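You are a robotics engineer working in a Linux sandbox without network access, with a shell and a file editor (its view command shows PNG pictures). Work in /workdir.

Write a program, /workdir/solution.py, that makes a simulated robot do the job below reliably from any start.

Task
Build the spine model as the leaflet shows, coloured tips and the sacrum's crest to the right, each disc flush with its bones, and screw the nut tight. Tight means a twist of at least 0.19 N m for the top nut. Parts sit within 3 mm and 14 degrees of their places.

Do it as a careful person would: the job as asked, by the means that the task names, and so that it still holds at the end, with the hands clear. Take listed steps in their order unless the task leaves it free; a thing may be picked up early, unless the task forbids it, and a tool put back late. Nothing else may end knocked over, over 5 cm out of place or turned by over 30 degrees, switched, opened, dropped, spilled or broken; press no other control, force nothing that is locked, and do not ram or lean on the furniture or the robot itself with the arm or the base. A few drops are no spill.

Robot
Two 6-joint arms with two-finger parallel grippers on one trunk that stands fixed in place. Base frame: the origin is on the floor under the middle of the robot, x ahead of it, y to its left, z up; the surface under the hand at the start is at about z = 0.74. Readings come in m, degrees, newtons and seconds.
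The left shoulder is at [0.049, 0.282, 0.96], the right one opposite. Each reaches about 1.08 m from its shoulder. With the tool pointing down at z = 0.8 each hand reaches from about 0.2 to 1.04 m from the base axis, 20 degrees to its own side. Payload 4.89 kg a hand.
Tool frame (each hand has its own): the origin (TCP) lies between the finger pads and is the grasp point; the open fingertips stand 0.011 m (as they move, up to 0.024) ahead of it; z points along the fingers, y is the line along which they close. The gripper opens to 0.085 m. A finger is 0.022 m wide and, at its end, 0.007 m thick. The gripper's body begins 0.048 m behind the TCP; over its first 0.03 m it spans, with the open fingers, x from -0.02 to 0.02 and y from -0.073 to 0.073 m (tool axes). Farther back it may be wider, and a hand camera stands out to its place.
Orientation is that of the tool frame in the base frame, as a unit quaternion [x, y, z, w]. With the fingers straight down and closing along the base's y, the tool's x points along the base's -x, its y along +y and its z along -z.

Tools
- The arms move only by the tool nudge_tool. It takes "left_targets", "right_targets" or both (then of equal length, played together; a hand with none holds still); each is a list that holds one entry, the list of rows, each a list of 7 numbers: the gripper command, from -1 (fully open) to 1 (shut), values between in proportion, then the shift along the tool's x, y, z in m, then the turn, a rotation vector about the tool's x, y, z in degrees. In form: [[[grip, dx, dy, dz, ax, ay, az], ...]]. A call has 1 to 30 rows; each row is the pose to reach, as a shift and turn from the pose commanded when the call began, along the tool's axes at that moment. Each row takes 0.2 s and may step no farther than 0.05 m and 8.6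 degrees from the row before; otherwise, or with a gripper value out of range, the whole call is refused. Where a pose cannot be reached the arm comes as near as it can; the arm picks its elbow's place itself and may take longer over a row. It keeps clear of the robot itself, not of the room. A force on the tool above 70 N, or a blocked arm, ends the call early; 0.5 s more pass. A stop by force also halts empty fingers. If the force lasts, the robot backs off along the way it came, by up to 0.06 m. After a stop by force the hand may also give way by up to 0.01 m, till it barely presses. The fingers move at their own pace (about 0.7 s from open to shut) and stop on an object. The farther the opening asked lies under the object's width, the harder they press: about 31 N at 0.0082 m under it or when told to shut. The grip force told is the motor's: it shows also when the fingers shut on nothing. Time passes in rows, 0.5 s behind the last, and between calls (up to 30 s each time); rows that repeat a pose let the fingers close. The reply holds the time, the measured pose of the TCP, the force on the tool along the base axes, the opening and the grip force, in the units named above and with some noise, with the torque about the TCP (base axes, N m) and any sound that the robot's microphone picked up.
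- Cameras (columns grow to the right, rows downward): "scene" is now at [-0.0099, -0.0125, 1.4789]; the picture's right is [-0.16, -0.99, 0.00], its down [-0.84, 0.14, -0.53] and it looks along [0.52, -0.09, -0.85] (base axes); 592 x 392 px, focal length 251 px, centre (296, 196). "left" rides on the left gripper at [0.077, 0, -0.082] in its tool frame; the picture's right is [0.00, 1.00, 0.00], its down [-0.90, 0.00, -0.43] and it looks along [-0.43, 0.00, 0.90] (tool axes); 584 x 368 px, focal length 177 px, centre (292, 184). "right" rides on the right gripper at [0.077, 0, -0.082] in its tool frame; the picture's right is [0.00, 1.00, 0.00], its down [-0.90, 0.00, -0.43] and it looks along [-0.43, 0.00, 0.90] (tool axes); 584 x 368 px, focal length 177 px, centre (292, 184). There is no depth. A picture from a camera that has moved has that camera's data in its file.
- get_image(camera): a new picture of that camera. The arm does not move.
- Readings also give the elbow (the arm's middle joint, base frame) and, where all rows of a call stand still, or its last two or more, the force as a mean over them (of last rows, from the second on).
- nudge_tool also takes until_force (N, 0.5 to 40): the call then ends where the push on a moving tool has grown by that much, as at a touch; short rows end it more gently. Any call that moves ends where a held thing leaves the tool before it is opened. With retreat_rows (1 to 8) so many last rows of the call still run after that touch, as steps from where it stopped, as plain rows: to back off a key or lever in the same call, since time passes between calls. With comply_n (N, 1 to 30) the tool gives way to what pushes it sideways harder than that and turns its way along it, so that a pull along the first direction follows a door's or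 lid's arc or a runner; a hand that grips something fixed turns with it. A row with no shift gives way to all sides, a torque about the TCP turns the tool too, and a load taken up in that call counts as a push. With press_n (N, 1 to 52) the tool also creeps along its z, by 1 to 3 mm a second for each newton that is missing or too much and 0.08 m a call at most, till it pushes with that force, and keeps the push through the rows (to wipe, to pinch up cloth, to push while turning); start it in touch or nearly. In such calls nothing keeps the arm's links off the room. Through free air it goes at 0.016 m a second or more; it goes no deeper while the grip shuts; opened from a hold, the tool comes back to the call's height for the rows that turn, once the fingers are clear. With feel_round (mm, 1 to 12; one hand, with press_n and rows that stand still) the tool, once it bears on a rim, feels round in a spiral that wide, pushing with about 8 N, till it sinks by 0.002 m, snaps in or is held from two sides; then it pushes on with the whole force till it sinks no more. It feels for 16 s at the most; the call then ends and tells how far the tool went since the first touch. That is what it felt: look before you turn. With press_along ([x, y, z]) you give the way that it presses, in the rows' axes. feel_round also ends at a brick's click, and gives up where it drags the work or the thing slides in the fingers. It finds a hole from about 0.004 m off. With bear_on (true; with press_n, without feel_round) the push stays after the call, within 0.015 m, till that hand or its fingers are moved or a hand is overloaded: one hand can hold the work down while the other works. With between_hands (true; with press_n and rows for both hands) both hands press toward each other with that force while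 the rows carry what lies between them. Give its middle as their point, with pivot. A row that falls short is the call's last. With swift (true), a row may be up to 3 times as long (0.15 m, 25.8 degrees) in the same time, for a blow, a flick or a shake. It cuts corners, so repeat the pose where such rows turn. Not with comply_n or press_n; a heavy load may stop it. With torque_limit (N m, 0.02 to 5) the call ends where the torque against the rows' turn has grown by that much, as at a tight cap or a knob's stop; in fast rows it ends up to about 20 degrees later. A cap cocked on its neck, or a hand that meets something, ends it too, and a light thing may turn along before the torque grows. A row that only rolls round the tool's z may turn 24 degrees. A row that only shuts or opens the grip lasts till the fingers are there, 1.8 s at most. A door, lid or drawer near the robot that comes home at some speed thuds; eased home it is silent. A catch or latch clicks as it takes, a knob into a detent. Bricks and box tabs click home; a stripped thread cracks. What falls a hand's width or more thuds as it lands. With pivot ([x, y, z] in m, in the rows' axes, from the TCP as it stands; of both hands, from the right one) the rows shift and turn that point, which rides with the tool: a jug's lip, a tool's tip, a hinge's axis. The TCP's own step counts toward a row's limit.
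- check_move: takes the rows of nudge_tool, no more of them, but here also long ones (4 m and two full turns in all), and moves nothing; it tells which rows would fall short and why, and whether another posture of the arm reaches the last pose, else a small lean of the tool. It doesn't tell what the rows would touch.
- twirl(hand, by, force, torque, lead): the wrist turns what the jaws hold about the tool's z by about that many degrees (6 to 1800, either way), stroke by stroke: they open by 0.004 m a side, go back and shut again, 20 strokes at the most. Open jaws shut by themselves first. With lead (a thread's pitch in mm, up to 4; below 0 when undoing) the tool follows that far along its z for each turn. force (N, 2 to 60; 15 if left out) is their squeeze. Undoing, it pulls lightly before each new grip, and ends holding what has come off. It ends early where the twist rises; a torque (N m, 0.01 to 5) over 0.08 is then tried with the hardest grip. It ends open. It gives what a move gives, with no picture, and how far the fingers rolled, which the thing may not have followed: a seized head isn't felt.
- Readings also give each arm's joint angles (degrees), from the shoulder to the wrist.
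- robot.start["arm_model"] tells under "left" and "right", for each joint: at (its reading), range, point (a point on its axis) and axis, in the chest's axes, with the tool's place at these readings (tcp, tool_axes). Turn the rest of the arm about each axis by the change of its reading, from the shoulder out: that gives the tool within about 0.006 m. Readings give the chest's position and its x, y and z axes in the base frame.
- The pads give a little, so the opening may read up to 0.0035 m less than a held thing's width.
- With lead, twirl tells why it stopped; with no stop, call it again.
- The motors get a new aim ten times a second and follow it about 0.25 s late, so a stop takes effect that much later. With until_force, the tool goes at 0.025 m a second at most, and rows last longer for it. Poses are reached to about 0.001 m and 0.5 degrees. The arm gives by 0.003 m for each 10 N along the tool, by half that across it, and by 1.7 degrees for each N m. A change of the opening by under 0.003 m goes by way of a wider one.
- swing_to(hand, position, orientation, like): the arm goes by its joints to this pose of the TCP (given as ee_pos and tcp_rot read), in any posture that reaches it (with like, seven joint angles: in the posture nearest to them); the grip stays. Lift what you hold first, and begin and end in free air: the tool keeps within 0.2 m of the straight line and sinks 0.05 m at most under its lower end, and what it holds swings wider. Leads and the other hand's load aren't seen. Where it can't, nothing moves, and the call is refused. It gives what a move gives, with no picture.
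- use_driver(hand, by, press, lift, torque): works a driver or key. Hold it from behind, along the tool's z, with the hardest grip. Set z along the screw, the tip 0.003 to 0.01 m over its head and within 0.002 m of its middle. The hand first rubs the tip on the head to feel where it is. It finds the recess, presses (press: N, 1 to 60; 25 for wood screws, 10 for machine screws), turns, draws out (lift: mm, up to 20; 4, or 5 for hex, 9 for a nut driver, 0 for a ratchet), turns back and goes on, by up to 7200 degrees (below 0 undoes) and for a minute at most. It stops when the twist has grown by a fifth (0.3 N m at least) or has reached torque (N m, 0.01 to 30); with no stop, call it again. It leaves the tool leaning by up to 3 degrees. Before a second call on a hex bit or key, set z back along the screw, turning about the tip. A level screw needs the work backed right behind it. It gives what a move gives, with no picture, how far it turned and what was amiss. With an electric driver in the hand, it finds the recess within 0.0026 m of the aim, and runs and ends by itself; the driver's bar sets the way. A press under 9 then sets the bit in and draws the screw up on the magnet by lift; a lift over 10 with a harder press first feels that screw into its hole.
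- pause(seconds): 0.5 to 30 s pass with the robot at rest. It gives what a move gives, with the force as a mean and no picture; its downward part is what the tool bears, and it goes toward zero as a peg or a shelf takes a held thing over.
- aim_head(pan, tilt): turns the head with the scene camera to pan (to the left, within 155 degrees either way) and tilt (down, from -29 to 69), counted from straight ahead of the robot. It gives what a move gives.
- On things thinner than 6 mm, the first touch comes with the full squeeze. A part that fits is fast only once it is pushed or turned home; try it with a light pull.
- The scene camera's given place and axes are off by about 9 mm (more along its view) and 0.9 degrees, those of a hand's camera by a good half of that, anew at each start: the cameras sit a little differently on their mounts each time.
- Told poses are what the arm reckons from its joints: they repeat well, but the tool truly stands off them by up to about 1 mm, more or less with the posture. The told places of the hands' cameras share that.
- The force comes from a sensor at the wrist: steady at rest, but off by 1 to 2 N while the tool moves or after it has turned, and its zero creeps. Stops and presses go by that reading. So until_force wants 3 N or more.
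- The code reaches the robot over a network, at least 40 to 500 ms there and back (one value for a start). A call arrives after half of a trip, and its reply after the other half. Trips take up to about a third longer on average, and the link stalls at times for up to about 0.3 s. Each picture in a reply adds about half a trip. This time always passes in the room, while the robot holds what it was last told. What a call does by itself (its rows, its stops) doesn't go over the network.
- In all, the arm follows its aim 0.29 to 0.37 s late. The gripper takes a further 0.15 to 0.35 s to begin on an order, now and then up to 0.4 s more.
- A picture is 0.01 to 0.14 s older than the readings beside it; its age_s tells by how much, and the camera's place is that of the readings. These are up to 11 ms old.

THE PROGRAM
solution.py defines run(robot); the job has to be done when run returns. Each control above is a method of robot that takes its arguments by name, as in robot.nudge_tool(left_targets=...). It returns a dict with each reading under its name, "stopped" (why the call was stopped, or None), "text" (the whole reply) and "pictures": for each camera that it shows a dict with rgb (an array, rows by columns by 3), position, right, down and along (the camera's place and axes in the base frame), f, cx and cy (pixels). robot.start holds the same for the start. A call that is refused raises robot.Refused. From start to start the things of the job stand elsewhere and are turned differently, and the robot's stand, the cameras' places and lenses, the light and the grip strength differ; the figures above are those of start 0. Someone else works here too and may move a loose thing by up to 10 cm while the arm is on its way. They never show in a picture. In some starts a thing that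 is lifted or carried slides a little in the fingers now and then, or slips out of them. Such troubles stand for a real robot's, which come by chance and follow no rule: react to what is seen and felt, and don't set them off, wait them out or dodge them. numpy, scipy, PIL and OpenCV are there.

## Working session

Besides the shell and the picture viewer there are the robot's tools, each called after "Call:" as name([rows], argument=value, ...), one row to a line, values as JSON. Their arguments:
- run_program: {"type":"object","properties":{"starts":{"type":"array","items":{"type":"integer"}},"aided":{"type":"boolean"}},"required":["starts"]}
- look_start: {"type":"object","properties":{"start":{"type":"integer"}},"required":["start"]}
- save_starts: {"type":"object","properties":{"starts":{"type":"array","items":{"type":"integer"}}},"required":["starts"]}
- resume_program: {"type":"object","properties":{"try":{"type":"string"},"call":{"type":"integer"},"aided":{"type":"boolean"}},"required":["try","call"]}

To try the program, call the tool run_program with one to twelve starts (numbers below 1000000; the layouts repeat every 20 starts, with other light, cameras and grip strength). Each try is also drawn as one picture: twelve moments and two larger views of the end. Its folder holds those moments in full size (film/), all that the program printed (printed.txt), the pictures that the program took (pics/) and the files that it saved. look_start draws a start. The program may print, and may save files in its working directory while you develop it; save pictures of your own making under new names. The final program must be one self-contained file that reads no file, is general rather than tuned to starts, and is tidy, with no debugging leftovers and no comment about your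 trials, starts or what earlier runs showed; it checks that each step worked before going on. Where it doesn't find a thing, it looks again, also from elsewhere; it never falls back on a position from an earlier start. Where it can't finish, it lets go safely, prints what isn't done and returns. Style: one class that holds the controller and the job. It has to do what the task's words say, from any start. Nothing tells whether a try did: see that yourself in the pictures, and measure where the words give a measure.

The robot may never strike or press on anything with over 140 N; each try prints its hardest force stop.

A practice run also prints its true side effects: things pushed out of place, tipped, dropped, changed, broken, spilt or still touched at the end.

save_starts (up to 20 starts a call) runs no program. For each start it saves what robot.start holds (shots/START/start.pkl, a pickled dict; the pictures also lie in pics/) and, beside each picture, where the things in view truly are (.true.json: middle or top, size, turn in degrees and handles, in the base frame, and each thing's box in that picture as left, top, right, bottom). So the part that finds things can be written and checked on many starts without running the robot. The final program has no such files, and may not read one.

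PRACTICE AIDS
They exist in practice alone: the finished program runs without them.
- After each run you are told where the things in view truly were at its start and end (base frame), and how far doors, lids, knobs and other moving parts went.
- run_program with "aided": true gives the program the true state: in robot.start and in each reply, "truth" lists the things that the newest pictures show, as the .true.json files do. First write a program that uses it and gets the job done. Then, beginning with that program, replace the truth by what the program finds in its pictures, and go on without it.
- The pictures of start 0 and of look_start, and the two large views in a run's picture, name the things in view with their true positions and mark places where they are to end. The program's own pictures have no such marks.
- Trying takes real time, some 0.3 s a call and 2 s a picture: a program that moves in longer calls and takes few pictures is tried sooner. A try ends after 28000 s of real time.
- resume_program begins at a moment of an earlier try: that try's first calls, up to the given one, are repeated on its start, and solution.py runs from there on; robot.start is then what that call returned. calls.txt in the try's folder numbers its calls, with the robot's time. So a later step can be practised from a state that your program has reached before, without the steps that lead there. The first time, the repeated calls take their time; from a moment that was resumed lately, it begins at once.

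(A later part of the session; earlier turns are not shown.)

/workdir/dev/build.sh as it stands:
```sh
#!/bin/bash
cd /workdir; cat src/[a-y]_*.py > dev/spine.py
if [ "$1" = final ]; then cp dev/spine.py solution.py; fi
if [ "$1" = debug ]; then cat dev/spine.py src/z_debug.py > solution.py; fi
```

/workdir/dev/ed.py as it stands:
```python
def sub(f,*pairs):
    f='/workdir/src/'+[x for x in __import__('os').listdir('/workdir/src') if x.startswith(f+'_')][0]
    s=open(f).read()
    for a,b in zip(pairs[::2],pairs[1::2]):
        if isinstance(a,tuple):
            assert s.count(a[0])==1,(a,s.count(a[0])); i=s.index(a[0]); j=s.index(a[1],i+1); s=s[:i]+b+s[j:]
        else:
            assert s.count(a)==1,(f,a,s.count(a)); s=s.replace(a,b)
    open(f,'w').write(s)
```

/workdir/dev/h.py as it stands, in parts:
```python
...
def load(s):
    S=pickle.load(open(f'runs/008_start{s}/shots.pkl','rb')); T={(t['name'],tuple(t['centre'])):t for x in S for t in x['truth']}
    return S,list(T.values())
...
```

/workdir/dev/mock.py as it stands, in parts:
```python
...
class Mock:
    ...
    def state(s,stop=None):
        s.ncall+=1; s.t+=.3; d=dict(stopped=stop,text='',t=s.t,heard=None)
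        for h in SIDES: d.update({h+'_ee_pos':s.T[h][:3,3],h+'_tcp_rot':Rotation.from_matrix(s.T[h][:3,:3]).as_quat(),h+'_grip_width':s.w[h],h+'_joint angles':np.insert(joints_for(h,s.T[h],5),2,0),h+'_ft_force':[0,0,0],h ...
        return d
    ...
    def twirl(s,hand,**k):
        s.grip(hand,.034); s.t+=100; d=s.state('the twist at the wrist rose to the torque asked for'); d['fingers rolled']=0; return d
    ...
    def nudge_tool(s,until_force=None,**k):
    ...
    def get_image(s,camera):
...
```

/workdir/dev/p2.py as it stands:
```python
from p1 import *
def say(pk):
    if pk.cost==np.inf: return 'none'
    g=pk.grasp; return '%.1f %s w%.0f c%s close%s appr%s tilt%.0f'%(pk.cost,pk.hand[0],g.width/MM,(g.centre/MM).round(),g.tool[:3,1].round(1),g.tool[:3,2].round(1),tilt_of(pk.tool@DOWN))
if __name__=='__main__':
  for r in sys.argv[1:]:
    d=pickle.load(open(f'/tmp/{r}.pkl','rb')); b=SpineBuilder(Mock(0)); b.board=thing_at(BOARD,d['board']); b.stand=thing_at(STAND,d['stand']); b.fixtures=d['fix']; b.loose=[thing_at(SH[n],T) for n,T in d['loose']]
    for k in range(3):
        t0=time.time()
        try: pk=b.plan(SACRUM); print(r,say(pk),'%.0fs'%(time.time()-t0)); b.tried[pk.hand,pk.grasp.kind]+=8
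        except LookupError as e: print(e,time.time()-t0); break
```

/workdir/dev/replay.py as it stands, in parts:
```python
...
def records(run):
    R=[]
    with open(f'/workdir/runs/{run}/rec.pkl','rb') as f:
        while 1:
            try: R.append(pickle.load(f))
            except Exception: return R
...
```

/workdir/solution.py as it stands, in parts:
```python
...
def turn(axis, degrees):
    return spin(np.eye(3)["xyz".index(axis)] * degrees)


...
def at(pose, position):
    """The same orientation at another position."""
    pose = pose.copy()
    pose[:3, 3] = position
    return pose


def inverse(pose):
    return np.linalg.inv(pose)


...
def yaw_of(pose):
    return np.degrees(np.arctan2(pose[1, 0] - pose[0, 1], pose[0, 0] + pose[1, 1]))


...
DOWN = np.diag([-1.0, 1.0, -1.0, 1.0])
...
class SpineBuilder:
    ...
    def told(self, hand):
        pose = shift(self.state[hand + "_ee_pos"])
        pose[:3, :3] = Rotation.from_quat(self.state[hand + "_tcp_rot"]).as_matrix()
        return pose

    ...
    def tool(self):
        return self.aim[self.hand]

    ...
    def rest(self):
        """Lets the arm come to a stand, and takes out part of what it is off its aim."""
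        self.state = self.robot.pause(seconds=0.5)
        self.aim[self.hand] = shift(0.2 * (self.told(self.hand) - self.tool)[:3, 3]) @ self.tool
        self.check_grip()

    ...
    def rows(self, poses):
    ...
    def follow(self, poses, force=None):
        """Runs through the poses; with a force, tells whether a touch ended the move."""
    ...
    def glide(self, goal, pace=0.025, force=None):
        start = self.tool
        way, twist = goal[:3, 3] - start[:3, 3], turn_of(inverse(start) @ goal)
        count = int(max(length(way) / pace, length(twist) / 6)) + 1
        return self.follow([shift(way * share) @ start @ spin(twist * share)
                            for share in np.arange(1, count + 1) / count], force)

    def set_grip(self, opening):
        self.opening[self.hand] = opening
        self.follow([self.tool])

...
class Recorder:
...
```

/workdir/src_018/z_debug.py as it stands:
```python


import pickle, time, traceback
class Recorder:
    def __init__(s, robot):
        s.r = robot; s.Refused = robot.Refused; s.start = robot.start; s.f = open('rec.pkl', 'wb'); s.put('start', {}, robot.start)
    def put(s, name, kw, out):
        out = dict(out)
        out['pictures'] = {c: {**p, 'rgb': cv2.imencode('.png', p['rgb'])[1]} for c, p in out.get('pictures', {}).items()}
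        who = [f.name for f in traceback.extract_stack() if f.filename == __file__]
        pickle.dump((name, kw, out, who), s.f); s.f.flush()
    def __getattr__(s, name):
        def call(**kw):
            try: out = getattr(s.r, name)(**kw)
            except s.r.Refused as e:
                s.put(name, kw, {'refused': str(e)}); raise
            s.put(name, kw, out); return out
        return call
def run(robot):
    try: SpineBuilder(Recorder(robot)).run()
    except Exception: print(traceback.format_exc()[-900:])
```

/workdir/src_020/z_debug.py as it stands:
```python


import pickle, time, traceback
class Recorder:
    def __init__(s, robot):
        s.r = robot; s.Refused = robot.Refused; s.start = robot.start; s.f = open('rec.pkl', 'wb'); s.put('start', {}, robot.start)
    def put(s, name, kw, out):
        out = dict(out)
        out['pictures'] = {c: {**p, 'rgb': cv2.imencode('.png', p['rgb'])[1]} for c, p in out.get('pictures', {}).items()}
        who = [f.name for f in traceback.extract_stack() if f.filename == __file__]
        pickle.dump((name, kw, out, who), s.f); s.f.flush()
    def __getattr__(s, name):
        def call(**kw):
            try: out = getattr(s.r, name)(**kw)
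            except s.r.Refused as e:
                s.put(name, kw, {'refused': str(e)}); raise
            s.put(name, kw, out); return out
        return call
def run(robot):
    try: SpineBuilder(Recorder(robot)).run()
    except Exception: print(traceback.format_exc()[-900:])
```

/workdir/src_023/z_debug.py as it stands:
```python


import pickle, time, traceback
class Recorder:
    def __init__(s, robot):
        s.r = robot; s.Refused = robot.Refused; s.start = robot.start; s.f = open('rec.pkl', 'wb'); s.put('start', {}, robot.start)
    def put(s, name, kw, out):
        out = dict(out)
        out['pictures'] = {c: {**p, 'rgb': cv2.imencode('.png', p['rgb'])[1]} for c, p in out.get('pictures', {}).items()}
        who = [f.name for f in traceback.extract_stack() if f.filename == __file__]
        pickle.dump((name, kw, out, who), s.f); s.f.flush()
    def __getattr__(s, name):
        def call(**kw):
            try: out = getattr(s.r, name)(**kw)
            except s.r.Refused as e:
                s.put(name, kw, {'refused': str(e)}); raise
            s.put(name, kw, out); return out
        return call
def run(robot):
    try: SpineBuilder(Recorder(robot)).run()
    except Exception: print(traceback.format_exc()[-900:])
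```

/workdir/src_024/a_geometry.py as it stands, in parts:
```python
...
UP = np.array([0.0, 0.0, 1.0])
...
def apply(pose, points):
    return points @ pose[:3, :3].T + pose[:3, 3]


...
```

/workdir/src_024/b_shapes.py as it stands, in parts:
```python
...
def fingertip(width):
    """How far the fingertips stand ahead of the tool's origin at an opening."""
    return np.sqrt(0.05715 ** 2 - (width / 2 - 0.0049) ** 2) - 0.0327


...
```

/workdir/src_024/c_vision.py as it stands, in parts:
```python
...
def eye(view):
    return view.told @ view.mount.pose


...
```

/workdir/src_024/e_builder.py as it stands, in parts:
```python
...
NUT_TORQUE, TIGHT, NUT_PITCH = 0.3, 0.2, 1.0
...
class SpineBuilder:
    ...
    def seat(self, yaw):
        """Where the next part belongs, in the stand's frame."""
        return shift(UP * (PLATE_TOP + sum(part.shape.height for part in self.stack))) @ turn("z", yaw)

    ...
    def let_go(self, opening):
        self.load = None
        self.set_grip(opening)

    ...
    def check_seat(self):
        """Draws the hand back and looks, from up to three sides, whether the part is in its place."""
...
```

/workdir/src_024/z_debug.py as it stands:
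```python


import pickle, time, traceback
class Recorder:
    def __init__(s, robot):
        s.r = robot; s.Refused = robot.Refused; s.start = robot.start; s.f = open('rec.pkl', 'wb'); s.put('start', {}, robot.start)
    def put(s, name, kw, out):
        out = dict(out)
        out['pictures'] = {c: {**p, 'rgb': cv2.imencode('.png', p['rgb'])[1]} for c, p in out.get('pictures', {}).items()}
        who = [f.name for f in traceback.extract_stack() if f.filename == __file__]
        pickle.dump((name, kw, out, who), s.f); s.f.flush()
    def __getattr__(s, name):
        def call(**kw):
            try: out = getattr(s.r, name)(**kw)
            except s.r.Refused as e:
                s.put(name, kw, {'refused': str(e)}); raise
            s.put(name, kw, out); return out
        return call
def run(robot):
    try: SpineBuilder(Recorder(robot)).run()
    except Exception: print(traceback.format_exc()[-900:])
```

```bash
cd /workdir && cat dev/x_drop.py | head -40; cat > dev/x_nut.py <<'EOF'


class X(SpineBuilder):
    def mz(s): return s.state[s.hand+'_moment'][2]
    def say(s,*a): print(*a,'yaw %.1f'%yaw_of(s.told(s.hand)@DOWN),'M',s.state[s.hand+'_moment'],'F',s.state[s.hand+'_ft_force'],'w',s.width,s.state[s.hand+'_finger_force'],s.state['stopped'],s.state.get('fingers rolled',''),flush=True)
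    def stroke(s,n,step):
        s.set_grip(0.034); s.glide(at(s.home,s.place)); s.rest(); s.say('open')
        s.set_grip(0); s.rest(); s.say('shut')
        out=[]
        for i in range(n):
            p=s.tool@turn('z',step); s.glide(p); s.follow([p,p]); out.append(s.mz())
        print(out); s.say('end')
        s.set_grip(0.034); s.rest(); s.say('open')
    def run(s):
        s.hand='right'; s.place=np.r_[s.tool[:2,3],1.0385]; s.home=s.tool; s.opening[s.hand]=.039
        print(s.state['text'][-300:])
        s.glide(at(s.home,s.place),0.002)
        s.state=s.robot.twirl(hand=s.hand,by=300,force=15,torque=.3,lead=1.); s.aim[s.hand]=s.told(s.hand); s.say('twirl')
        for k in range(3): s.stroke(24,5)
        s.glide(at(s.home,s.place))
        for f in (60,60,15):
            s.state=s.robot.twirl(hand=s.hand,by=400,force=f,torque=.3,lead=1.); s.aim[s.hand]=s.told(s.hand); s.say('twirl',f)
def run(robot):
    try: X(Recorder(robot)).run()
    except Exception: print(traceback.format_exc()[-900:])
EOF
dev/build.sh debug; cat dev/x_nut.py >> solution.py; cd dev; python replay.py 024_start113 692 706
```

```text
class Next(Exception): pass
class X(SpineBuilder):
    cur=SACRUM
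    @property
    def due(s): return s.cur
    def thread(s,yaw):
        if s.n: print('OK',s.cur.name,'%.0f'%(s.state['t']-s.t0))
        if s.n>=s.count: s.put_down(); raise Next
        s.n+=1; u=s.rng.random()
        if u>.25:
            P=list(s.lookouts(s.hand,s.over_rod(ROD_TOP+.018,yaw),s.width,s.obstacles(s.hand))); p=P[s.rng.integers(len(P))]
            if u<.5: s.rise(s.rng.uniform(.88,1.03))
            else: s.travel(p,above=p[2,3])
        s.glide(s.tool@spin(s.rng.normal(size=3)*6))
        s.let_go(.07); s.t0=s.state['t']; s.tried.clear(); s.tries=0; raise RuntimeError('dropped')
    screw_on=thread
    def is_seated(s,V): return False
    def build(s):
        s.survey(); s.rng=np.random.default_rng(int(s.loose[0].pose[0,3]*1e5))
        for s.cur,s.count in ((SACRUM,3),(NUT,2),(TEAL_DISC,1)):
            s.n=0; troubled=True; s.tries=0
            while s.tries<14:
                s.tries+=1
                try:
                    if troubled: s.make_safe()
                    s.advance(); troubled=False
                except RuntimeError as e:
                    if str(e)!='dropped': print(' ',str(e)[:60])
                    troubled=True
                except Next: break
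                except LookupError as e: print('FAIL',e); break
            else: print('FAIL tries',s.cur.name)
def run(robot):
    try: X(Recorder(robot)).run()
    except Exception: print(traceback.format_exc()[-900:])
692 975.0 r screw_on>line_up>glide [ 464.   -62.2 1068.4] F [0.2, -1.0, 0.9] w 0.0256   
693 976.6 r screw_on>line_up>glide [ 464.1  -62.3 1054.9] F [0.3, 1.1, 0.2] w 0.0256   
694 979.2 r screw_on>dip [ 464.3  -57.1 1049.7] F [-0.3, -0.3, 0.9] w 0.0256 stopped in row 10 (right hand): the force on the tool changed by as much as was asked; the commanded pose now   
695 981.9 r screw_on>feel_past>dip [ 464.1  -62.7 1047. ] F [1.5, 0.7, -1.9] w 0.0256 stopped in row 11 (right hand): the force on the tool changed by as much as was asked; the commanded pose now   
696 984.5 r screw_on>feel_past>dip [ 463.2  -62.3 1048.6] F [-0.5, -0.3, 1.1] w 0.0256 stopped in row 10 (right hand): the force on the tool changed by as much as was asked; the commanded pose now   
697 987.3 r screw_on>feel_past>dip [ 463.4  -62.9 1047.8] F [0.5, 0.0, -0.6] w 0.0256 stopped in row 11 (right hand): the force on the tool changed by as much as was asked; the commanded pose now   
698 990.7 r screw_on>feel_past>dip [ 464.4  -62.6 1043.7] F [1.1, -1.1, 0.0] w 0.0256 stopped in row 13 (right hand): the force on the tool changed by as much as was asked; the commanded pose now   
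699 992.0 r screw_on>let_go>set_grip [ 463.5  -61.5 1044.4] F [0.0, -0.7, -0.5] w 0.0337   
700 993.2 r screw_on>tighten>glide [ 464.4  -61.6 1039.5] F [-0.2, 0.7, 0.1] w 0.0337   
701 1057.0 r screw_on>tighten [ 465.2  -62.5 1037.7] F [0.1, 0.1, 0.0] w 0.0389   900.0
702 1058.5 r screw_on>tighten>glide [ 465.4  -62.3 1038.7] F [0.2, 0.0, -0.2] w 0.0337   
703 1122.7 r screw_on>tighten [ 465.4  -62.4 1036.2] F [-0.1, -0.3, 0.1] w 0.0389   900.0
704 1123.8 r screw_on>tighten>glide [ 465.3  -62.2 1038.7] F [-0.9, 0.1, -0.5] w 0.0337   
705 1201.3 r screw_on>tighten [ 465.1  -62.4 1036.9] F [0.3, 0.5, -0.8] w 0.0389   752.0
```

Call:
resume_program(try="024_start113", call=703)

```text
start 113: the program ran to its end; ended at 1435 s after 172 calls; force stops 0; side effects: none; picture: runs/025_start113/film.png
truly, at the start (base frame, m): model sacrum middle [0.588, 0.036, 0.779], turned 82.0 degrees; spinal disc middle [0.394, 0.047, 0.754], turned -66.0 degrees; red-tipped vertebra middle [0.379, -0.348, 0.764], turned -87.0 degrees; spinal disc middle [0.51, -0.252, 0.754], turned -123.0 degrees; orange-tipped vertebra middle [0.485, 0.161, 0.764], turned -90.0 degrees; spinal disc middle [0.418, -0.225, 0.754], turned -44.0 degrees; yellow-tipped vertebra middle [0.585, -0.355, 0.764], turned -87.0 degrees; spinal disc middle [0.484, 0.073, 0.754], turned -90.0 degrees; green-tipped vertebra middle [0.367, 0.207, 0.764], turned 147.0 degrees; spinal disc middle [0.583, 0.139, 0.754], turned -7.0 degrees; blue-tipped vertebra middle [0.328, -0.18, 0.764], turned -169.0 degrees; top nut middle [0.579, -0.109, 0.756], turned 3.0 degrees; idler gear middle [0.595, -0.46, 0.75], turned -90.0 degrees; spine leaflet middle [0.793, -0.147, 0.873], turned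 -84.0 degrees; kneading disc middle [0.488, -0.475, 0.751], turned -90.0 degrees; drive gear middle [0.6, -0.55, 0.761], turned -90.0 degrees
truly, at the end (base frame, m): model sacrum middle [0.465, -0.071, 0.797], turned -90.0 degrees; spinal disc middle [0.465, -0.062, 0.904], turned 88.0 degrees; red-tipped vertebra middle [0.467, -0.085, 0.852], turned -86.0 degrees; spinal disc middle [0.465, -0.063, 0.868], turned -91.0 degrees; orange-tipped vertebra middle [0.465, -0.082, 0.888], turned -91.0 degrees; spinal disc middle [0.465, -0.063, 0.975], turned 87.0 degrees; yellow-tipped vertebra middle [0.463, -0.081, 0.924], turned -97.0 degrees; spinal disc middle [0.466, -0.063, 0.832], turned -90.0 degrees; green-tipped vertebra middle [0.465, -0.082, 0.96], turned -92.0 degrees; spinal disc middle [0.465, -0.063, 0.94], turned 90.0 degrees; blue-tipped vertebra middle [0.464, -0.086, 0.996], turned -93.0 degrees; top nut middle [0.465, -0.063, 1.014], turned -32.0 degrees; rod stand middle [0.465, -0.075, 0.884], turned -90.0 degrees; spine kit board middle [0.485, -0.075, 0.75], turned -90.0 degrees; spine leaflet middle [0.793, -0.147, 0.873], turned -84.0 degrees
th: 0.0389
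right_finger_force: 0.0
right_joint angles: [27.2, 6.8, 0.0, 98.3, 103.9, 90.2, 26.4]
right_elbow: [0.1009, -0.391, 1.3818]
chest position: [0.0001, -0.0001, 0.96]
chest axes: [[1.0, 0.0, 0.0], [0.0, 1.0, 0.0], [0.0, 0.0, 1.0]]
head pan, tilt: [-6.6, 56.7]
fingers rolled: 900.0
strokes: 7
twirl yaw -119.2 M [0.15, -0.1, 0.02] F [-0.3, -0.4, -2.0] w 0.0389 0.1 None 300.0
open yaw 0.5 M [0.01, -0.08, 0.02] F [-0.6, 0.1, 0.3] w 0.034 0.2 None 
shut yaw 0.5 M [0.08, -0.03, 0.01] F [-0.2, 0.6, 0.5] w 0.0259 21.4 None 
[0.03, 0.03, 0.03, 0.03, 0.04, 0.06, 0.01, 0.04, 0.06, 0.04, 0.05, 0.04, 0.05, 0.07, 0.05, 0.06, 0.06, 0.05, 0.05, 0.07, 0.07, 0.07, 0.05, 0.06]
end yaw -119.3 M [0.16, -0.15, 0.06] F [-0.6, -0.1, -1.8] w 0.0256 21.4 None 
open yaw -119.3 M [0.2, -0.12, 0.02] F [-0.3, -0.4, -2.7] w 0.0337 0.2 None 
open yaw 0.6 M [0.02, -0.12, 0.01] F [-0.7, -0.2, -0.3] w 0.0337 0.0 None 
shut yaw 0.6 M [0.02, -0.09, -0.01] F [-0.4, -0.3, 0.1] w 0.0259 21.6 None 
[0.02, 0.07, 0.09, 0.07, 0.08, 0.06, 0.06, 0.1, 0.07, 0.09, 0.07, 0.03, 0.07, 0.05, 0.06, 0.03, 0.06, 0.07, 0.08, 0.07, 0.07, 0.03, 0.05, 0.08]
end yaw -119.2 M [0.1, -0.17, 0.08] F [-0.3, 0.1, -1.7] w 0.0259 22.1 None 
open yaw -119.2 M [0.06, -0.12, 0.01] F [-0.1, 0.4, -1.7] w 0.0337 0.2 None 
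open yaw 0.7 M [0.1, -0.08, 0.0] F [-0.6, -0.6, -0.3] w 0.0337 0.0 None 
shut yaw 0.7 M [0.0, 0.0, 0.02] F [0.0, -0.2, -0.1] w 0.0256 22.2 None 
[0.08, 0.07, 0.08, 0.01, 0.06, 0.09, 0.06, 0.07, 0.05, 0.08, 0.1, 0.12, 0.05, 0.04, 0.09, 0.07, 0.07, 0.09, 0.08, 0.06, 0.12, 0.04, -0.02, 0.05]
end yaw -119.2 M [0.07, -0.19, 0.05] F [-0.7, 0.0, -1.4] w 0.0256 21.8 None 
open yaw -119.2 M [0.08, -0.11, 0.0] F [-0.3, 0.3, -1.7] w 0.0337 0.0 None 
twirl 60 yaw -39.2 M [0.12, -0.07, 0.0] F [-0.2, -0.5, -0.3] w 0.0389 0.0 None 400.0
twirl 60 yaw -79.0 M [0.1, -0.2, -0.01] F [-0.9, 0.0, -0.8] w 0.0392 0.0 None 400.0
twirl 15 yaw -119.1 M [0.07, -0.14, 0.01] F [-0.2, 0.4, -1.7] w 0.0392 0.1 None 400.0
```

```bash
cd /workdir && cat > dev/x_nut.py <<'EOF'


class X(SpineBuilder):
    def say(s,*a): print(*a,'yaw %.1f'%yaw_of(s.told(s.hand)@DOWN),'M',s.state[s.hand+'_moment'][2],'F',s.state[s.hand+'_ft_force'],'w',s.width,(s.state['stopped'] or '')[:s.n],s.state.get('fingers rolled',''),s.state.get('heard') or '',flush=True); s.n=18
    def stroke(s,step,limit,z=1.0385):
        s.set_grip(0.034); s.glide(at(s.home,np.r_[s.place[:2],z]))
        s.set_grip(0); s.rest()
        P=[s.tool@turn('z',step*k) for k in range(1,min(30,int(96/step))+1)]
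        s.state=s.robot.nudge_tool(**s.rows(P),torque_limit=limit); s.aim[s.hand]=s.told(s.hand) if s.state['stopped'] else P[-1]
        s.say(step,limit,z)
    def run(s):
        s.n=300; s.hand='right'; s.place=np.r_[s.tool[:2,3],1.0385]; s.home=s.tool; s.opening[s.hand]=.039
        s.glide(at(s.home,s.place),0.002)
        s.state=s.robot.twirl(hand=s.hand,by=200,force=15,torque=.3,lead=1.); s.aim[s.hand]=s.told(s.hand)
        for lim in (.05,.05,.05,.05,.1,.1,.15,.15,.2,.2,.25,.25,.3): s.stroke(4,lim)
        for lim in (.15,.2,.25,.3): s.stroke(12,lim)
        for lim in (.15,.2,.25,.3): s.stroke(24,lim)
        for lim in (.15,.2,.25,.3): s.stroke(4,lim,1.0345)
        s.set_grip(.04)
def run(robot):
    try: X(Recorder(robot)).run()
    except Exception: print(traceback.format_exc()[-900:])
EOF
dev/build.sh debug; cat dev/x_nut.py >> solution.py
```

```text
(no output)
```

Call:
resume_program(try="024_start113", call=703)

```text
start 113: the program ran to its end; ended at 1383 s after 128 calls; force stops 0; side effects: none; picture: runs/026_start113/film.png
truly, at the start (base frame, m): model sacrum middle [0.588, 0.036, 0.779], turned 82.0 degrees; spinal disc middle [0.394, 0.047, 0.754], turned -66.0 degrees; red-tipped vertebra middle [0.379, -0.348, 0.764], turned -87.0 degrees; spinal disc middle [0.51, -0.252, 0.754], turned -123.0 degrees; orange-tipped vertebra middle [0.485, 0.161, 0.764], turned -90.0 degrees; spinal disc middle [0.418, -0.225, 0.754], turned -44.0 degrees; yellow-tipped vertebra middle [0.585, -0.355, 0.764], turned -87.0 degrees; spinal disc middle [0.484, 0.073, 0.754], turned -90.0 degrees; green-tipped vertebra middle [0.367, 0.207, 0.764], turned 147.0 degrees; spinal disc middle [0.583, 0.139, 0.754],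 turned -7.0 degrees; blue-tipped vertebra middle [0.328, -0.18, 0.764], turned -169.0 degrees; top nut middle [0.579, -0.109, 0.756], turned 3.0 degrees; idler gear middle [0.595, -0.46, 0.75], turned -90.0 degrees; spine leaflet middle [0.793, -0.147, 0.873], turned -84.0 degrees; kneading disc middle [0.488, -0.475, 0.751], turned -90.0 degrees; drive gear middle [0.6, -0.55, 0.761], turned -90.0 degrees
truly, at the end (base frame, m): model sacrum middle [0.465, -0.071, 0.797], turned -90.0 degrees; spinal disc middle [0.465, -0.062, 0.904], turned 88.0 degrees; red-tipped vertebra middle [0.467, -0.085, 0.852], turned -86.0 degrees; orange-tipped vertebra middle [0.465, -0.082, 0.888], turned -91.0 degrees; spinal disc middle [0.465, -0.063, 0.975], turned 88.0 degrees; yellow-tipped vertebra middle [0.463, -0.081, 0.924], turned -97.0 degrees; green-tipped vertebra middle [0.465, -0.082, 0.96], turned -92.0 degrees; spinal disc middle [0.465, -0.063, 0.94], turned 90.0 degrees; blue-tipped vertebra middle [0.464, -0.086, 0.996], turned -93.0 degrees; top nut middle [0.465, -0.063, 1.014], turned -35.0 degrees; rod stand middle [0.465, -0.075, 0.884], turned -90.0 degrees; spine kit board middle [0.485, -0.075, 0.75], turned -90.0 degrees; spine leaflet middle [0.793, -0.147, 0.873], turned -84.0 degrees
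4 0.05 1.0385 yaw -4.8 M -0.02 F [0.2, 0.0, 0.9] w 0.0256 stopped in row 3 (right hand): the torque grew by the amount asked; the commanded pose is now the measured one  
4 0.05 1.0385 yaw -95.0 M -0.01 F [-0.6, -0.2, -0.9] w 0.0256   
4 0.05 1.0385 yaw -8.9 M -0.05 F [-0.1, 0.4, 0.2] w 0.0259 stopped in row 3 (  
4 0.05 1.0385 yaw -3.8 M -0.03 F [0.6, -0.1, 0.1] w 0.0256 stopped in row 3 (  
4 0.1 1.0385 yaw -41.9 M -0.12 F [-0.3, 0.3, -1.5] w 0.0256 stopped in row 12   
4 0.1 1.0385 yaw 0.5 M -0.1 F [-0.1, -0.1, 0.6] w 0.0256 stopped in row 2 (  
4 0.15 1.0385 yaw -7.5 M -0.11 F [0.0, -0.9, 0.1] w 0.0256 stopped in row 3 (  
4 0.15 1.0385 yaw -7.7 M -0.12 F [0.0, 0.4, 0.6] w 0.0256 stopped in row 3 (  
4 0.2 1.0385 yaw -19.1 M -0.11 F [-0.5, 0.2, -0.1] w 0.0256 stopped in row 7 (  
4 0.2 1.0385 yaw -8.9 M -0.07 F [-0.6, 0.2, 0.1] w 0.0256 stopped in row 4 (  
4 0.25 1.0385 yaw -94.6 M 0.17 F [0.5, 0.6, -2.0] w 0.0259   
4 0.25 1.0385 yaw -94.5 M 0.14 F [0.2, 0.2, -1.5] w 0.0256   
4 0.3 1.0385 yaw -94.8 M 0.13 F [-0.5, -1.6, -1.5] w 0.0256   
12 0.15 1.0385 yaw -3.7 M -0.14 F [-0.6, -0.8, 0.6] w 0.0256 stopped in row 3 (  
12 0.2 1.0385 yaw -8.0 M -0.08 F [0.4, -0.5, -0.2] w 0.0256 stopped in row 3 (  
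12 0.25 1.0385 yaw -94.8 M 0.03 F [1.2, -0.2, -2.0] w 0.0256   
12 0.3 1.0385 yaw -94.9 M 0.07 F [-0.1, 0.5, -2.0] w 0.0259   
24 0.15 1.0385 yaw -16.7 M -0.17 F [0.4, 0.4, 0.0] w 0.0256 stopped in row 3 (  
24 0.2 1.0385 yaw -94.3 M 0.09 F [-0.3, 0.1, -1.5] w 0.0259   
24 0.25 1.0385 yaw -94.5 M 0.13 F [1.1, -0.1, -1.2] w 0.0259   
24 0.3 1.0385 yaw -94.2 M 0.13 F [-0.2, 0.4, -1.1] w 0.0259   
4 0.15 1.0345 yaw -1.3 M -0.11 F [0.9, -1.1, 1.0] w 0.0256 stopped in row 3 (  
4 0.2 1.0345 yaw -3.1 M -0.03 F [0.2, 0.5, -0.3] w 0.0256 stopped in row 3 (  
4 0.25 1.0345 yaw -94.9 M 0.13 F [0.1, 0.7, -1.7] w 0.0256   
4 0.3 1.0345 yaw -94.6 M 0.15 F [0.4, 0.0, -0.7] w 0.0256
```

```bash
cd /workdir && cat > dev/x_nut.py <<'EOF'


class X(SpineBuilder):
    def nut(s):
        for c in ('scene',s.hand):
            T=[t for t in s.robot.get_image(camera=c)['truth'] if t['name']=='top nut']
            if T: return T[0]
    def say(s,*a): print(*a,'roll %.1f'%yaw_of(inverse(s.home)@s.told(s.hand)),'M',s.state[s.hand+'_moment'][2],(s.state['stopped'] or '')[:18],s.state.get('fingers rolled',''),s.state.get('heard') or '','NUT',s.nut()['yaw'],flush=True)
    def stroke(s,step,limit,z=1.0385):
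        s.set_grip(0.034); s.glide(at(s.home,np.r_[s.place[:2],z]))
        s.set_grip(0); s.rest()
        P=[s.tool@turn('z',step*k) for k in range(1,min(30,int(96/step))+1)]
        s.state=s.robot.nudge_tool(**s.rows(P),torque_limit=limit); s.aim[s.hand]=s.told(s.hand) if s.state['stopped'] else P[-1]
        s.say(step,limit); return s.state['stopped']
    def tw(s,by,force,torque):
        s.glide(at(s.home,s.place))
        s.state=s.robot.twirl(hand=s.hand,by=by,force=force,torque=torque,lead=1.); s.aim[s.hand]=s.told(s.hand); s.say('twirl',force,torque,s.state['stopped'])
    def run(s):
        s.hand='right'; s.place=np.r_[s.tool[:2,3],1.0385]; s.home=s.tool; s.opening[s.hand]=.039
        print(s.nut())
        s.tw(280,15,.3)
        for _ in range(6):
            if s.stroke(1,.08): break
        for lim in (.08,.1,.12,.14,.16,.18,.2,.22,.25): s.stroke(1,lim)
        for lim in (.2,.22,.25,.3,.35): s.stroke(3,lim)
        for st in (8,8,24,24): s.stroke(st,.35)
        s.set_grip(.04)
        s.tw(400,15,.3); s.tw(400,15,.3)
def run(robot):
    try: X(Recorder(robot)).run()
    except Exception: print(traceback.format_exc()[-900:])
EOF
dev/build.sh debug; cat dev/x_nut.py >> solution.py
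```

```text
(no output)
```

Call:
resume_program(try="024_start113", call=703, aided=true)

```text
start 113: the program ran to its end; ended at 1483 s after 137 calls; force stops 0; side effects: none; picture: runs/027_start113/film.png
truly, at the start (base frame, m): model sacrum middle [0.588, 0.036, 0.779], turned 82.0 degrees; spinal disc middle [0.394, 0.047, 0.754], turned -66.0 degrees; red-tipped vertebra middle [0.379, -0.348, 0.764], turned -87.0 degrees; spinal disc middle [0.51, -0.252, 0.754], turned -123.0 degrees; orange-tipped vertebra middle [0.485, 0.161, 0.764], turned -90.0 degrees; spinal disc middle [0.418, -0.225, 0.754], turned -44.0 degrees; yellow-tipped vertebra middle [0.585, -0.355, 0.764], turned -87.0 degrees; spinal disc middle [0.484, 0.073, 0.754], turned -90.0 degrees; green-tipped vertebra middle [0.367, 0.207, 0.764], turned 147.0 degrees; spinal disc middle [0.583, 0.139, 0.754], turned -7.0 degrees; blue-tipped vertebra middle [0.328, -0.18, 0.764], turned -169.0 degrees; top nut middle [0.579, -0.109, 0.756], turned 3.0 degrees; idler gear middle [0.595, -0.46, 0.75], turned -90.0 degrees; spine leaflet middle [0.793, -0.147, 0.873], turned -84.0 degrees; kneading disc middle [0.488, -0.475, 0.751], turned -90.0 degrees; drive gear middle [0.6, -0.55, 0.761], turned -90.0 degrees
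truly, at the end (base frame, m): model sacrum middle [0.465, -0.071, 0.797], turned -90.0 degrees; spinal disc middle [0.465, -0.062, 0.904], turned 88.0 degrees; red-tipped vertebra middle [0.467, -0.085, 0.852], turned -86.0 degrees; orange-tipped vertebra middle [0.465, -0.082, 0.888], turned -92.0 degrees; spinal disc middle [0.465, -0.063, 0.975], turned 86.0 degrees; yellow-tipped vertebra middle [0.463, -0.081, 0.924], turned -97.0 degrees; green-tipped vertebra middle [0.464, -0.082, 0.96], turned -93.0 degrees; spinal disc middle [0.465, -0.062, 0.94], turned 89.0 degrees; blue-tipped vertebra middle [0.463, -0.086, 0.996], turned -95.0 degrees; top nut middle [0.465, -0.063, 1.014], turned -40.0 degrees; rod stand middle [0.465, -0.075, 0.884], turned -90.0 degrees; spine kit board middle [0.485, -0.075, 0.75], turned -90.0 degrees; spine leaflet middle [0.793, -0.147, 0.873], turned -84.0 degrees
{'name': 'top nut', 'centre': [0.465, -0.063, 1.015], 'size': [0.026, 0.026, 0.015], 'yaw': 34.0, 'tilt': 0, 'foot_top_z': [1.008, 1.023]}
twirl 15 0.3 None roll 100.2 M 0.02  280.0  NUT 114.0
1 0.08 roll 29.8 M 0.05    NUT 84.0
1 0.08 roll 29.6 M 0.05    NUT 54.0
1 0.08 roll 2.8 M -0.09 stopped in row 4 (   NUT 54.0
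1 0.08 roll 1.3 M -0.07 stopped in row 3 (   NUT 54.0
1 0.1 roll 1.9 M -0.01 stopped in row 3 (   NUT 54.0
1 0.12 roll 4.2 M -0.05 stopped in row 6 (   NUT 53.0
1 0.14 roll 24.1 M -0.12 stopped in row 26    NUT 36.0
1 0.16 roll 29.5 M 0.07    NUT 8.0
1 0.18 roll 8.7 M -0.05 stopped in row 10    NUT 7.0
1 0.2 roll 29.8 M 0.1    NUT 2.0
1 0.22 roll 29.6 M 0.05    NUT 0.0
1 0.25 roll 29.5 M 0.09    NUT -2.0
3 0.2 roll 19.7 M -0.08 stopped in row 8 (   NUT -2.0
3 0.22 roll 89.7 M 0.1    NUT -10.0
3 0.25 roll 89.8 M 0.1    NUT -12.0
3 0.3 roll 89.7 M 0.07    NUT -15.0
3 0.35 roll 89.6 M 0.05    NUT -17.0
8 0.35 roll 95.6 M 0.07    NUT -19.0
8 0.35 roll 95.8 M 0.07    NUT -20.0
24 0.35 roll 95.5 M 0.14    NUT -30.0
24 0.35 roll 95.3 M 0.2    NUT -34.0
twirl 15 0.3 None roll 39.4 M 0.01  400.0  NUT -37.0
twirl 15 0.3 None roll 39.8 M -0.01  400.0  NUT -40.0
```

```bash
cd /workdir && python - <<'EOF'
s=open('dev/x_nut.py').read()
i=s.index("        print(s.nut())"); j=s.index("def run(robot)")
s=s[:i]+'''        print(s.nut()['yaw'])
        s.tw(260,15,.3)
        s.set_grip(0.034); s.glide(at(s.home,s.place)); s.set_grip(0); lim=.1
        for k in range(40):
            if yaw_of(inverse(s.home)@s.tool)>100: s.set_grip(0.034); s.glide(at(s.home,s.place)); s.set_grip(0)
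            s.rest(); s.rest(); m0=s.state['right_moment'][2]
            P=[s.tool@turn('z',2*k) for k in range(1,7)]
            s.state=s.robot.nudge_tool(**s.rows(P),torque_limit=max(.05,lim-m0)); s.aim[s.hand]=s.told(s.hand) if s.state['stopped'] else P[-1]
            print('%.2f m0 %.2f'%(lim,m0),'STOP' if s.state['stopped'] else s.state['right_moment'][2],s.state.get('heard') or '',s.nut()['yaw'],end=' | ')
            if s.state['stopped']: lim+=.03
            if lim>.43: break
        s.set_grip(.04)
'''+s[j:]
open('dev/x_nut2.py','w').write(s)
EOF
dev/build.sh debug; cat dev/x_nut2.py >> solution.py
```

```text
(no output)
```

Call:
resume_program(try="024_start110", call=601, aided=true)

```text
start 110: the program ran to its end; ended at 1138 s after 126 calls; force stops 0; side effects: none; picture: runs/028_start110/film.png
truly, at the start (base frame, m): model sacrum middle [0.547, -0.037, 0.779], turned 66.0 degrees; spinal disc middle [0.277, -0.022, 0.754], turned -56.0 degrees; red-tipped vertebra middle [0.329, -0.389, 0.764], turned -19.0 degrees; spinal disc middle [0.45, -0.282, 0.754], turned 170.0 degrees; orange-tipped vertebra middle [0.435, 0.111, 0.764], turned -90.0 degrees; spinal disc middle [0.365, -0.26, 0.754], turned -80.0 degrees; yellow-tipped vertebra middle [0.55, -0.358, 0.764], turned -90.0 degrees; spinal disc middle [0.383, 0.014, 0.754], turned 133.0 degrees; green-tipped vertebra middle [0.282, 0.091, 0.764], turned -123.0 degrees; spinal disc middle [0.534, 0.177, 0.753], turned 136.0 degrees; blue-tipped vertebra middle [0.44, -0.364, 0.764], turned -90.0 degrees; top nut middle [0.56, -0.237, 0.756], turned 147.0 degrees; idler gear middle [0.545, -0.51, 0.75], turned -90.0 degrees; drive gear middle [0.55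, -0.6, 0.761], turned -90.0 degrees; rod stand middle [0.415, -0.125, 0.884], turned -90.0 degrees; machine leaflet middle [0.719, -0.71, 0.873], turned -90.0 degrees
truly, at the end (base frame, m): model sacrum middle [0.415, -0.121, 0.797], turned -90.0 degrees; spinal disc middle [0.415, -0.113, 0.903], turned 89.0 degrees; red-tipped vertebra middle [0.414, -0.134, 0.852], turned -91.0 degrees; spinal disc middle [0.415, -0.112, 0.867], turned -91.0 degrees; orange-tipped vertebra middle [0.415, -0.132, 0.888], turned -91.0 degrees; spinal disc middle [0.415, -0.113, 0.832], turned -90.0 degrees; yellow-tipped vertebra middle [0.415, -0.13, 0.924], turned -91.0 degrees; spinal disc middle [0.415, -0.112, 0.939], turned 88.0 degrees; green-tipped vertebra middle [0.414, -0.132, 0.96], turned -92.0 degrees; spinal disc middle [0.415, -0.112, 0.975], turned 84.0 degrees; blue-tipped vertebra middle [0.414, -0.136, 0.996], turned -93.0 degrees; top nut middle [0.415, -0.113, 1.014], turned 164.0 degrees; rod stand middle [0.415, -0.125, 0.884], turned -90.0 degrees; spine kit board middle [0.435, -0.125, 0.75], turned -90.0 degrees; spine leaflet middle [0.732, -0.194, 0.873], turned -92.0 degrees
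-57.0
twirl 15 0.3 None roll 80.1 M 0.08  260.0  NUT 42.0
0.10 m0 0.00 0.04  30.0 | 0.10 m0 0.03 -0.03  18.0 | 0.10 m0 -0.02 -0.03  6.0 | 0.10 m0 -0.01 0.07  -6.0 | 0.10 m0 0.04 STOP  -15.0 | 0.13 m0 -0.03 0.07  -27.0 | 0.13 m0 0.06 STOP  -31.0 | 0.16 m0 -0.01 0.09  -42.0 | 0.16 m0 0.05 STOP  -48.0 | 0.19 m0 -0.02 0.13  -59.0 | 0.19 m0 -0.08 0.14  -71.0 | 0.19 m0 0.02 0.19  -83.0 | 0.19 m0 0.05 STOP  -84.0 | 0.22 m0 -0.05 0.18  -95.0 | 0.22 m0 0.06 STOP  -97.0 | 0.25 m0 -0.01 0.15  -109.0 | 0.25 m0 0.05 STOP  -113.0 | 0.28 m0 -0.03 0.25  -124.0 | 0.28 m0 0.10 STOP  -128.0 | 0.31 m0 -0.04 0.23  -139.0 | 0.31 m0 0.10 STOP  -142.0 | 0.34 m0 -0.02 0.25  -152.0 | 0.34 m0 0.13 STOP  -155.0 | 0.37 m0 -0.06 0.3  -165.0 | 0.37 m0 -0.11 0.32  -177.0 | 0.37 m0 0.12 STOP  179.0 | 0.40 m0 -0.05 0.31  169.0 | 0.40 m0 0.12 STOP  164.0 |
```

```bash
cd /workdir/dev && cat > nutturn.py <<'EOF'
"nutturn.py RUN start:yaw0:yaw1 ...: the nut's whole turn on the thread and the twist that goes with it"
from replay import *
for a in sys.argv[2:]:
    st,y0,y1=map(int,a.split(':')); R=records('%s_start%d'%(sys.argv[1],st)); N=turn('z',y0); held=None; n=0
    def T(o,h): P=np.eye(4); P[:3,:3]=Rotation.from_quat(o[h+'_tcp_rot']).as_matrix(); return P
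    for nm,kw,o,who in R:
        if nm!='nudge_tool' or 'set_grip' not in who: continue
        h=next(k.split('_')[0] for k in kw if 'targets' in k)
        if 'pick_up' in who and .023<o[h+'_grip_width']<.028: held=inverse(T(o,h))@N; n+=1
        if 'let_go' in who and held is not None: N=T(o,h)@held; held=None
    t=(yaw_of(N)-y1-2060)%360+2060
    print(st,'picks',n,'set on at %.0f'%yaw_of(N),'turn %.0f'%t,'twist %.3f'%(.02+.00162*(t-2099)))
EOF
python nutturn.py 024 110:147:-141 111:125:1 113:3:-47 115:-170:-110 116:-13:-55 117:149:-8 118:23:-114 119:135:-24 120:-169:-105 133:3:-144
```

```text
110 picks 1 set on at -51 turn 2250 twist 0.264
111 picks 1 set on at 81 turn 2240 twist 0.248
113 picks 2 set on at 38 turn 2245 twist 0.256
115 picks 1 set on at 27 turn 2297 twist 0.341
116 picks 1 set on at 24 turn 2239 twist 0.247
117 picks 1 set on at 127 turn 2295 twist 0.337
118 picks 2 set on at -26 turn 2248 twist 0.261
119 picks 2 set on at 75 turn 2259 twist 0.278
120 picks 2 set on at -3 turn 2262 twist 0.284
133 picks 2 set on at 27 turn 2331 twist 0.397
```

```bash
cd /workdir/dev && cat > e15.py <<'EOF'
from ed import sub
sub('e',
('        self.tighten()\n','    # ---- the job'),'''        tight = self.tighten()
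        self.set_grip(0.045)
        self.check_seat()
        if not tight:
            self.stack.pop()
            raise LookupError("the fingers slip on the nut before it feels tight")

    def tighten(self):
        """Twirls the nut to the full torque, or else as far as the fingers get it, and then tests it."""
        place = apply(self.stand.pose @ self.seat(0), UP * (0.008 + fingertip(self.width)))
        start, laboured = at(self.tool, place), 0
        for _ in range(10):
            self.glide(start, 0.002, force=6)
            self.state = self.robot.twirl(hand=self.hand, by=900, force=15, torque=NUT_TORQUE, lead=NUT_PITCH)
            self.aim[self.hand] = self.told(self.hand)
            if "torque asked" in (self.state["stopped"] or ""):
                return True
            laboured += self.state["fingers rolled"] < 890
            if laboured > 3:
                break
        return any(self.resists_twist(start) for _ in range(5))

    def resists_twist(self, start):
        """Whether one stroke with the hardest grip meets the twist of a tight nut."""
        self.set_grip(self.width + 0.008)
        self.glide(start)
        self.set_grip(0)
        self.rest()
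        stroke = [self.tool @ turn("z", angle) for angle in range(4, 97, 4)]
        self.state = self.robot.nudge_tool(**self.rows(stroke), torque_limit=TIGHT)
        self.aim[self.hand] = self.told(self.hand) if self.state["stopped"] else stroke[-1]
        return "torque grew" in (self.state["stopped"] or "")

''',
'''        self.let_go(load.width + 0.012)
        self.rest()
''','''        self.let_go(load.width + 0.012)
        self.rest()
        self.check_seat()
''',
'''            fit_on(yaw)
            self.check_seat()
''','''            fit_on(yaw)
''')
sub('a','import re\n','')
EOF
python e15.py; export OMP_NUM_THREADS=1; (python story.py 024_start113 > /tmp/s1.txt 2>&1 & (python story.py 024_start122 > /tmp/s2.txt 2>&1; python story.py 024_start114 > /tmp/s3.txt 2>&1); wait); tail -n 28 /tmp/s1.txt;  grep -A30 -m1 "top nut" /tmp/s2.txt;  grep -A30 -m1 "top nut" /tmp/s3.txt
```

```text
Still running in the background as job /tmp/bash_jobs.1000/f22b41384ec8 (pid 8225).
```

```bash
uptime; ps aux --sort=-%cpu | head -5 | cut -c1-200; free -m; tail -n 5 /tmp/s1.txt /tmp/s2.txt
```

```text
 12:25:35 up 15:13,  0 users,  load average: 1.02, 1.09, 0.70
USER       PID %CPU %MEM    VSZ   RSS TTY      STAT START   TIME COMMAND
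root         1  0.3  0.3  67476 14480 ?        S<Ll Dec22   3:10 /process_api --firecracker-init --addr 0.0.0.0:2024 --max-ws-buffer-size 32768 --block-local-connections --log-vsock-port 5002 --contro
root        51  0.2  0.0      0     0 ?        S    Dec22   2:30 [kswapd0]
               total        used        free      shared  buff/cache   available
Mem:            3984        1249        2672          13         303        2735
Swap:              0           0           0
==> /tmp/s1.txt <==

==> /tmp/s2.txt <==
    734 Trying again: the top nut has left the fingers.
795 top nut [ 542. -141.  750.] up[ 0. -0.  1.] 0.75 | 0.0 r w26 c[ 0.  0. 10.] close[ 0.7 -0.7  0. ] appr[ 0.  0. -1.] tilt0
    810 load w25.5 0.78 [-1.  0. -1.] [ 0. -0.  0.]
    814 load w25.5 0.87 [-1. -0. -1.] [ 0. -0.  0.]
    839 The spine model is built and its nut is tight.
```

```bash
grep -A30 -m1 "top nut" /tmp/s2.txt; echo;  grep -A30 -m1 "top nut" /tmp/s3.txt; cd /workdir/dev; python replay.py 024_start122 | tail -n 22 | cut -c1-220;  python replay.py 024_start114 | tail -n 16 | cut -c1-220
```

```text
642 top nut [648. -62. 750.] up[-0. -0.  1.] 0.78 | 0.0 r w26 c[ 0.  0. 10.] close[-0. -1.  0.] appr[ 0.  0. -1.] tilt0
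    658 load w25.5 0.81 [-0.  0. -0.] [-0. -0. -0.]
    660 Trying again: the top nut has left the fingers.
713 top nut [647.  -8. 764.] up[ 0.02 -0.11 -0.99] 0.71 | 22.5 l w25 c[-1.  1.  7.] close[-1.  -0.2  0. ] appr[ 0.  -0.2  1. ] tilt20
    729 load w25.5 0.71 [-2. -0. -0.] [ 0. -0. -0.]
    put [ 475. -206.  765.] up[ 0. -0. -1.] 20.7
    734 Trying again: the top nut has left the fingers.
795 top nut [ 542. -141.  750.] up[ 0. -0.  1.] 0.75 | 0.0 r w26 c[ 0.  0. 10.] close[ 0.7 -0.7  0. ] appr[ 0.  0. -1.] tilt0
    810 load w25.5 0.78 [-1.  0. -1.] [ 0. -0.  0.]
    814 load w25.5 0.87 [-1. -0. -1.] [ 0. -0.  0.]
    839 The spine model is built and its nut is tight.

639 top nut [ 680. -124.  750.] up[ 0. -0.  1.] 0.72 | 0.4 r w26 c[ 0.  0. 10.] close[-0. -1.  0.] appr[ 0.  0. -1.] tilt0
    651 Trying again: the top nut has left the fingers.
713 top nut [ 682. -124.  750.] up[-0. -0.  1.] 0.71 | 0.4 r w26 c[ 0.  0. 10.] close[ 0.7 -0.7  0. ] appr[ 0.  0. -1.] tilt0
    725 Trying again: the fingers have not shut to the top nut's width.
787 top nut [ 623. -154.  750.] up[0. 0. 1.] 0.77 | 0.4 r w26 c[ 0.  0. 10.] close[ 1. -0.  0.] appr[ 0.  0. -1.] tilt0
    803 load w25.6 0.81 [-1. -0. -0.] [0. 0. 0.]
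    808 load w25.6 0.90 [ 0. -2. -2.] [ 0.  0. -0.]
    825 The spine model is built and its nut is tight.
124 240.4 l thread>feel_past>dip [ 506.5   27.9 1045.4] F [-1.2, 0.2, -1.0] w 0.048 stopped in row 9 (left hand): the force on the tool changed by as much as was asked; the commanded pose now li  
125 243.3 l thread>feel_past>dip [ 506.5   28.  1045.2] F [-0.3, 0.1, -1.7] w 0.048 stopped in row 10 (left hand): the force on the tool changed by as much as was asked; the commanded pose now l  
126 246.1 l thread>feel_past>dip [ 505.7   27.3 1044.9] F [-0.2, 0.5, 0.0] w 0.048 stopped in row 9 (left hand): the force on the tool changed by as much as was asked; the commanded pose now li  
127 249.1 l thread>feel_past>dip [ 505.8   28.3 1044.1] F [-2.1, -0.4, -2.0] w 0.048 stopped in row 10 (left hand): the force on the tool changed by as much as was asked; the commanded pose now l  
129 254.7 l thread>slide_along_rod>glide [ 506.3   27.7 1031. ] F [0.0, 0.0, -2.9] w 0.048 stopped in row 4 (left hand): the force on the tool changed by as much as was asked; the commanded pose now li  
263 509.6 r thread>feel_past>dip [ 506.1   36.4 1026.9] F [1.1, 0.3, -0.2] w 0.0328 stopped in row 11 (right hand): the force on the tool changed by as much as was asked; the commanded pose now   
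264 512.6 r thread>feel_past>dip [ 505.1   37.  1027.4] F [3.0, -0.1, -0.1] w 0.0328 stopped in row 10 (right hand): the force on the tool changed by as much as was asked; the commanded pose now   
265 515.4 r thread>feel_past>dip [ 505.2   37.  1027.3] F [0.9, 0.2, 0.8] w 0.0328 stopped in row 9 (right hand): the force on the tool changed by as much as was asked; the commanded pose now l  
266 518.7 r thread>feel_past>dip [ 506.3   37.1 1026.7] F [0.8, -0.5, 0.1] w 0.0328 stopped in row 12 (right hand): the force on the tool changed by as much as was asked; the commanded pose now   
267 521.7 r thread>feel_past>dip [ 506.2   36.8 1027. ] F [1.2, 0.8, 0.5] w 0.0328 stopped in row 10 (right hand): the force on the tool changed by as much as was asked; the commanded pose now   
268 524.7 r thread>feel_past>dip [ 506.    36.7 1026.9] F [1.6, 0.1, 1.3] w 0.0328 stopped in row 11 (right hand): the force on the tool changed by as much as was asked; the commanded pose now   
450 882.9 r make_safe>put_down>glide [574.2 288.8 784.7] F [-0.2, 0.1, -0.3] w 0.0328 stopped in row 24 (right hand): the force on the tool changed by as much as was asked; the commanded pose now   
534 1040.1 l thread>feel_past>dip [ 513.4   50.1 1026.3] F [0.3, -1.4, 0.5] w 0.044 stopped in row 11 (left hand): the force on the tool changed by as much as was asked; the commanded pose now l  
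535 1043.1 l thread>feel_past>dip [ 513.3   50.3 1027. ] F [0.3, -1.5, 0.5] w 0.044 stopped in row 11 (left hand): the force on the tool changed by as much as was asked; the commanded pose now l  
536 1046.3 l thread>feel_past>dip [ 514.5   49.7 1025.7] F [0.2, -3.0, 1.2] w 0.044 stopped in row 11 (left hand): the force on the tool changed by as much as was asked; the commanded pose now l  
537 1049.5 l thread>feel_past>dip [ 514.2   49.5 1026. ] F [-0.3, -1.2, 0.9] w 0.044 stopped in row 11 (left hand): the force on the tool changed by as much as was asked; the commanded pose now l  
625 1203.0 r thread>feel_past>dip [ 515.4   36.7 1031.6] F [-1.7, 0.2, -1.2] w 0.0415 stopped in row 10 (right hand): the force on the tool changed by as much as was asked; the commanded pose now   
660 1261.6 r screw_on>line_up>travel [643.3 -62.2 982.9] F [-0.5, 0.3, -0.4] w 0.0 stopped in row 7 (right hand): the held thing left the tool; the commanded pose is now the measured one thud 
732 1415.3 l put_down>travel [ 508.4 -181.4  978.8] F [-2.5, -0.7, -4.3] w 0.0 stopped in row 8 (left hand): the held thing left the tool; the commanded pose is now the measured one thud 
817 1554.5 r screw_on>dip [ 509.3   37.9 1049.4] F [0.4, 0.1, 0.3] w 0.0255 stopped in row 10 (right hand): the force on the tool changed by as much as was asked; the commanded pose now   
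818 1558.0 r screw_on>feel_past>dip [ 513.8   36.1 1043.3] F [2.2, 1.0, -2.7] w 0.0255 stopped in row 12 (right hand): the force on the tool changed by as much as was asked; the commanded pose now   
825 1732.3 r screw_on>tighten [ 515.2   37.  1038.2] F [0.8, 0.3, 0.1] w 0.0387 it turns too hard, or the strokes slip, at about 0.25 N m  419.0
332 613.2 l thread>feel_past>dip [ 554.3  -13.5 1026. ] F [0.4, -0.2, -1.0] w 0.0326 stopped in row 11 (left hand): the force on the tool changed by as much as was asked; the commanded pose now l  
333 616.1 l thread>feel_past>dip [ 554.3  -12.9 1026.7] F [1.5, 0.1, 0.1] w 0.0326 stopped in row 10 (left hand): the force on the tool changed by as much as was asked; the commanded pose now l  
334 619.1 l thread>feel_past>dip [ 553.9  -13.5 1027.2] F [0.9, -0.2, 1.4] w 0.0326 stopped in row 10 (left hand): the force on the tool changed by as much as was asked; the commanded pose now l  
335 622.3 l thread>feel_past>dip [ 554.6  -13.2 1025.7] F [0.7, -0.1, -1.1] w 0.0326 stopped in row 12 (left hand): the force on the tool changed by as much as was asked; the commanded pose now l  
426 806.4 r make_safe>put_down>glide [ 444.4 -290.   782.5] F [0.1, 0.4, 0.1] w 0.0326 stopped in row 24 (right hand): the force on the tool changed by as much as was asked; the commanded pose now   
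576 1085.1 l thread>feel_past>dip [ 562.9  -14.  1029.5] F [0.3, 0.3, 0.5] w 0.0326 stopped in row 8 (left hand): the force on the tool changed by as much as was asked; the commanded pose now li  
577 1088.0 l thread>feel_past>dip [ 562.3  -13.2 1028.9] F [0.2, 0.0, -0.4] w 0.0326 stopped in row 10 (left hand): the force on the tool changed by as much as was asked; the commanded pose now l  
578 1091.0 l thread>feel_past>dip [ 562.7  -13.5 1029.2] F [-0.6, 0.5, -0.7] w 0.0326 stopped in row 10 (left hand): the force on the tool changed by as much as was asked; the commanded pose now l  
811 1488.2 r screw_on>dip [ 560.7   -7.9 1049.5] F [0.0, 0.1, 0.6] w 0.0256 stopped in row 11 (right hand): the force on the tool changed by as much as was asked; the commanded pose now   
812 1492.0 r screw_on>feel_past>dip [ 563.   -12.5 1043.4] F [2.5, 0.0, -0.2] w 0.0256 stopped in row 13 (right hand): the force on the tool changed by as much as was asked; the commanded pose now   
819 1679.0 r screw_on>tighten [ 564.2  -13.2 1038.7] F [-1.4, 1.3, 0.9] w 0.0384 the twist at the wrist rose to the torque asked for  418.0
```

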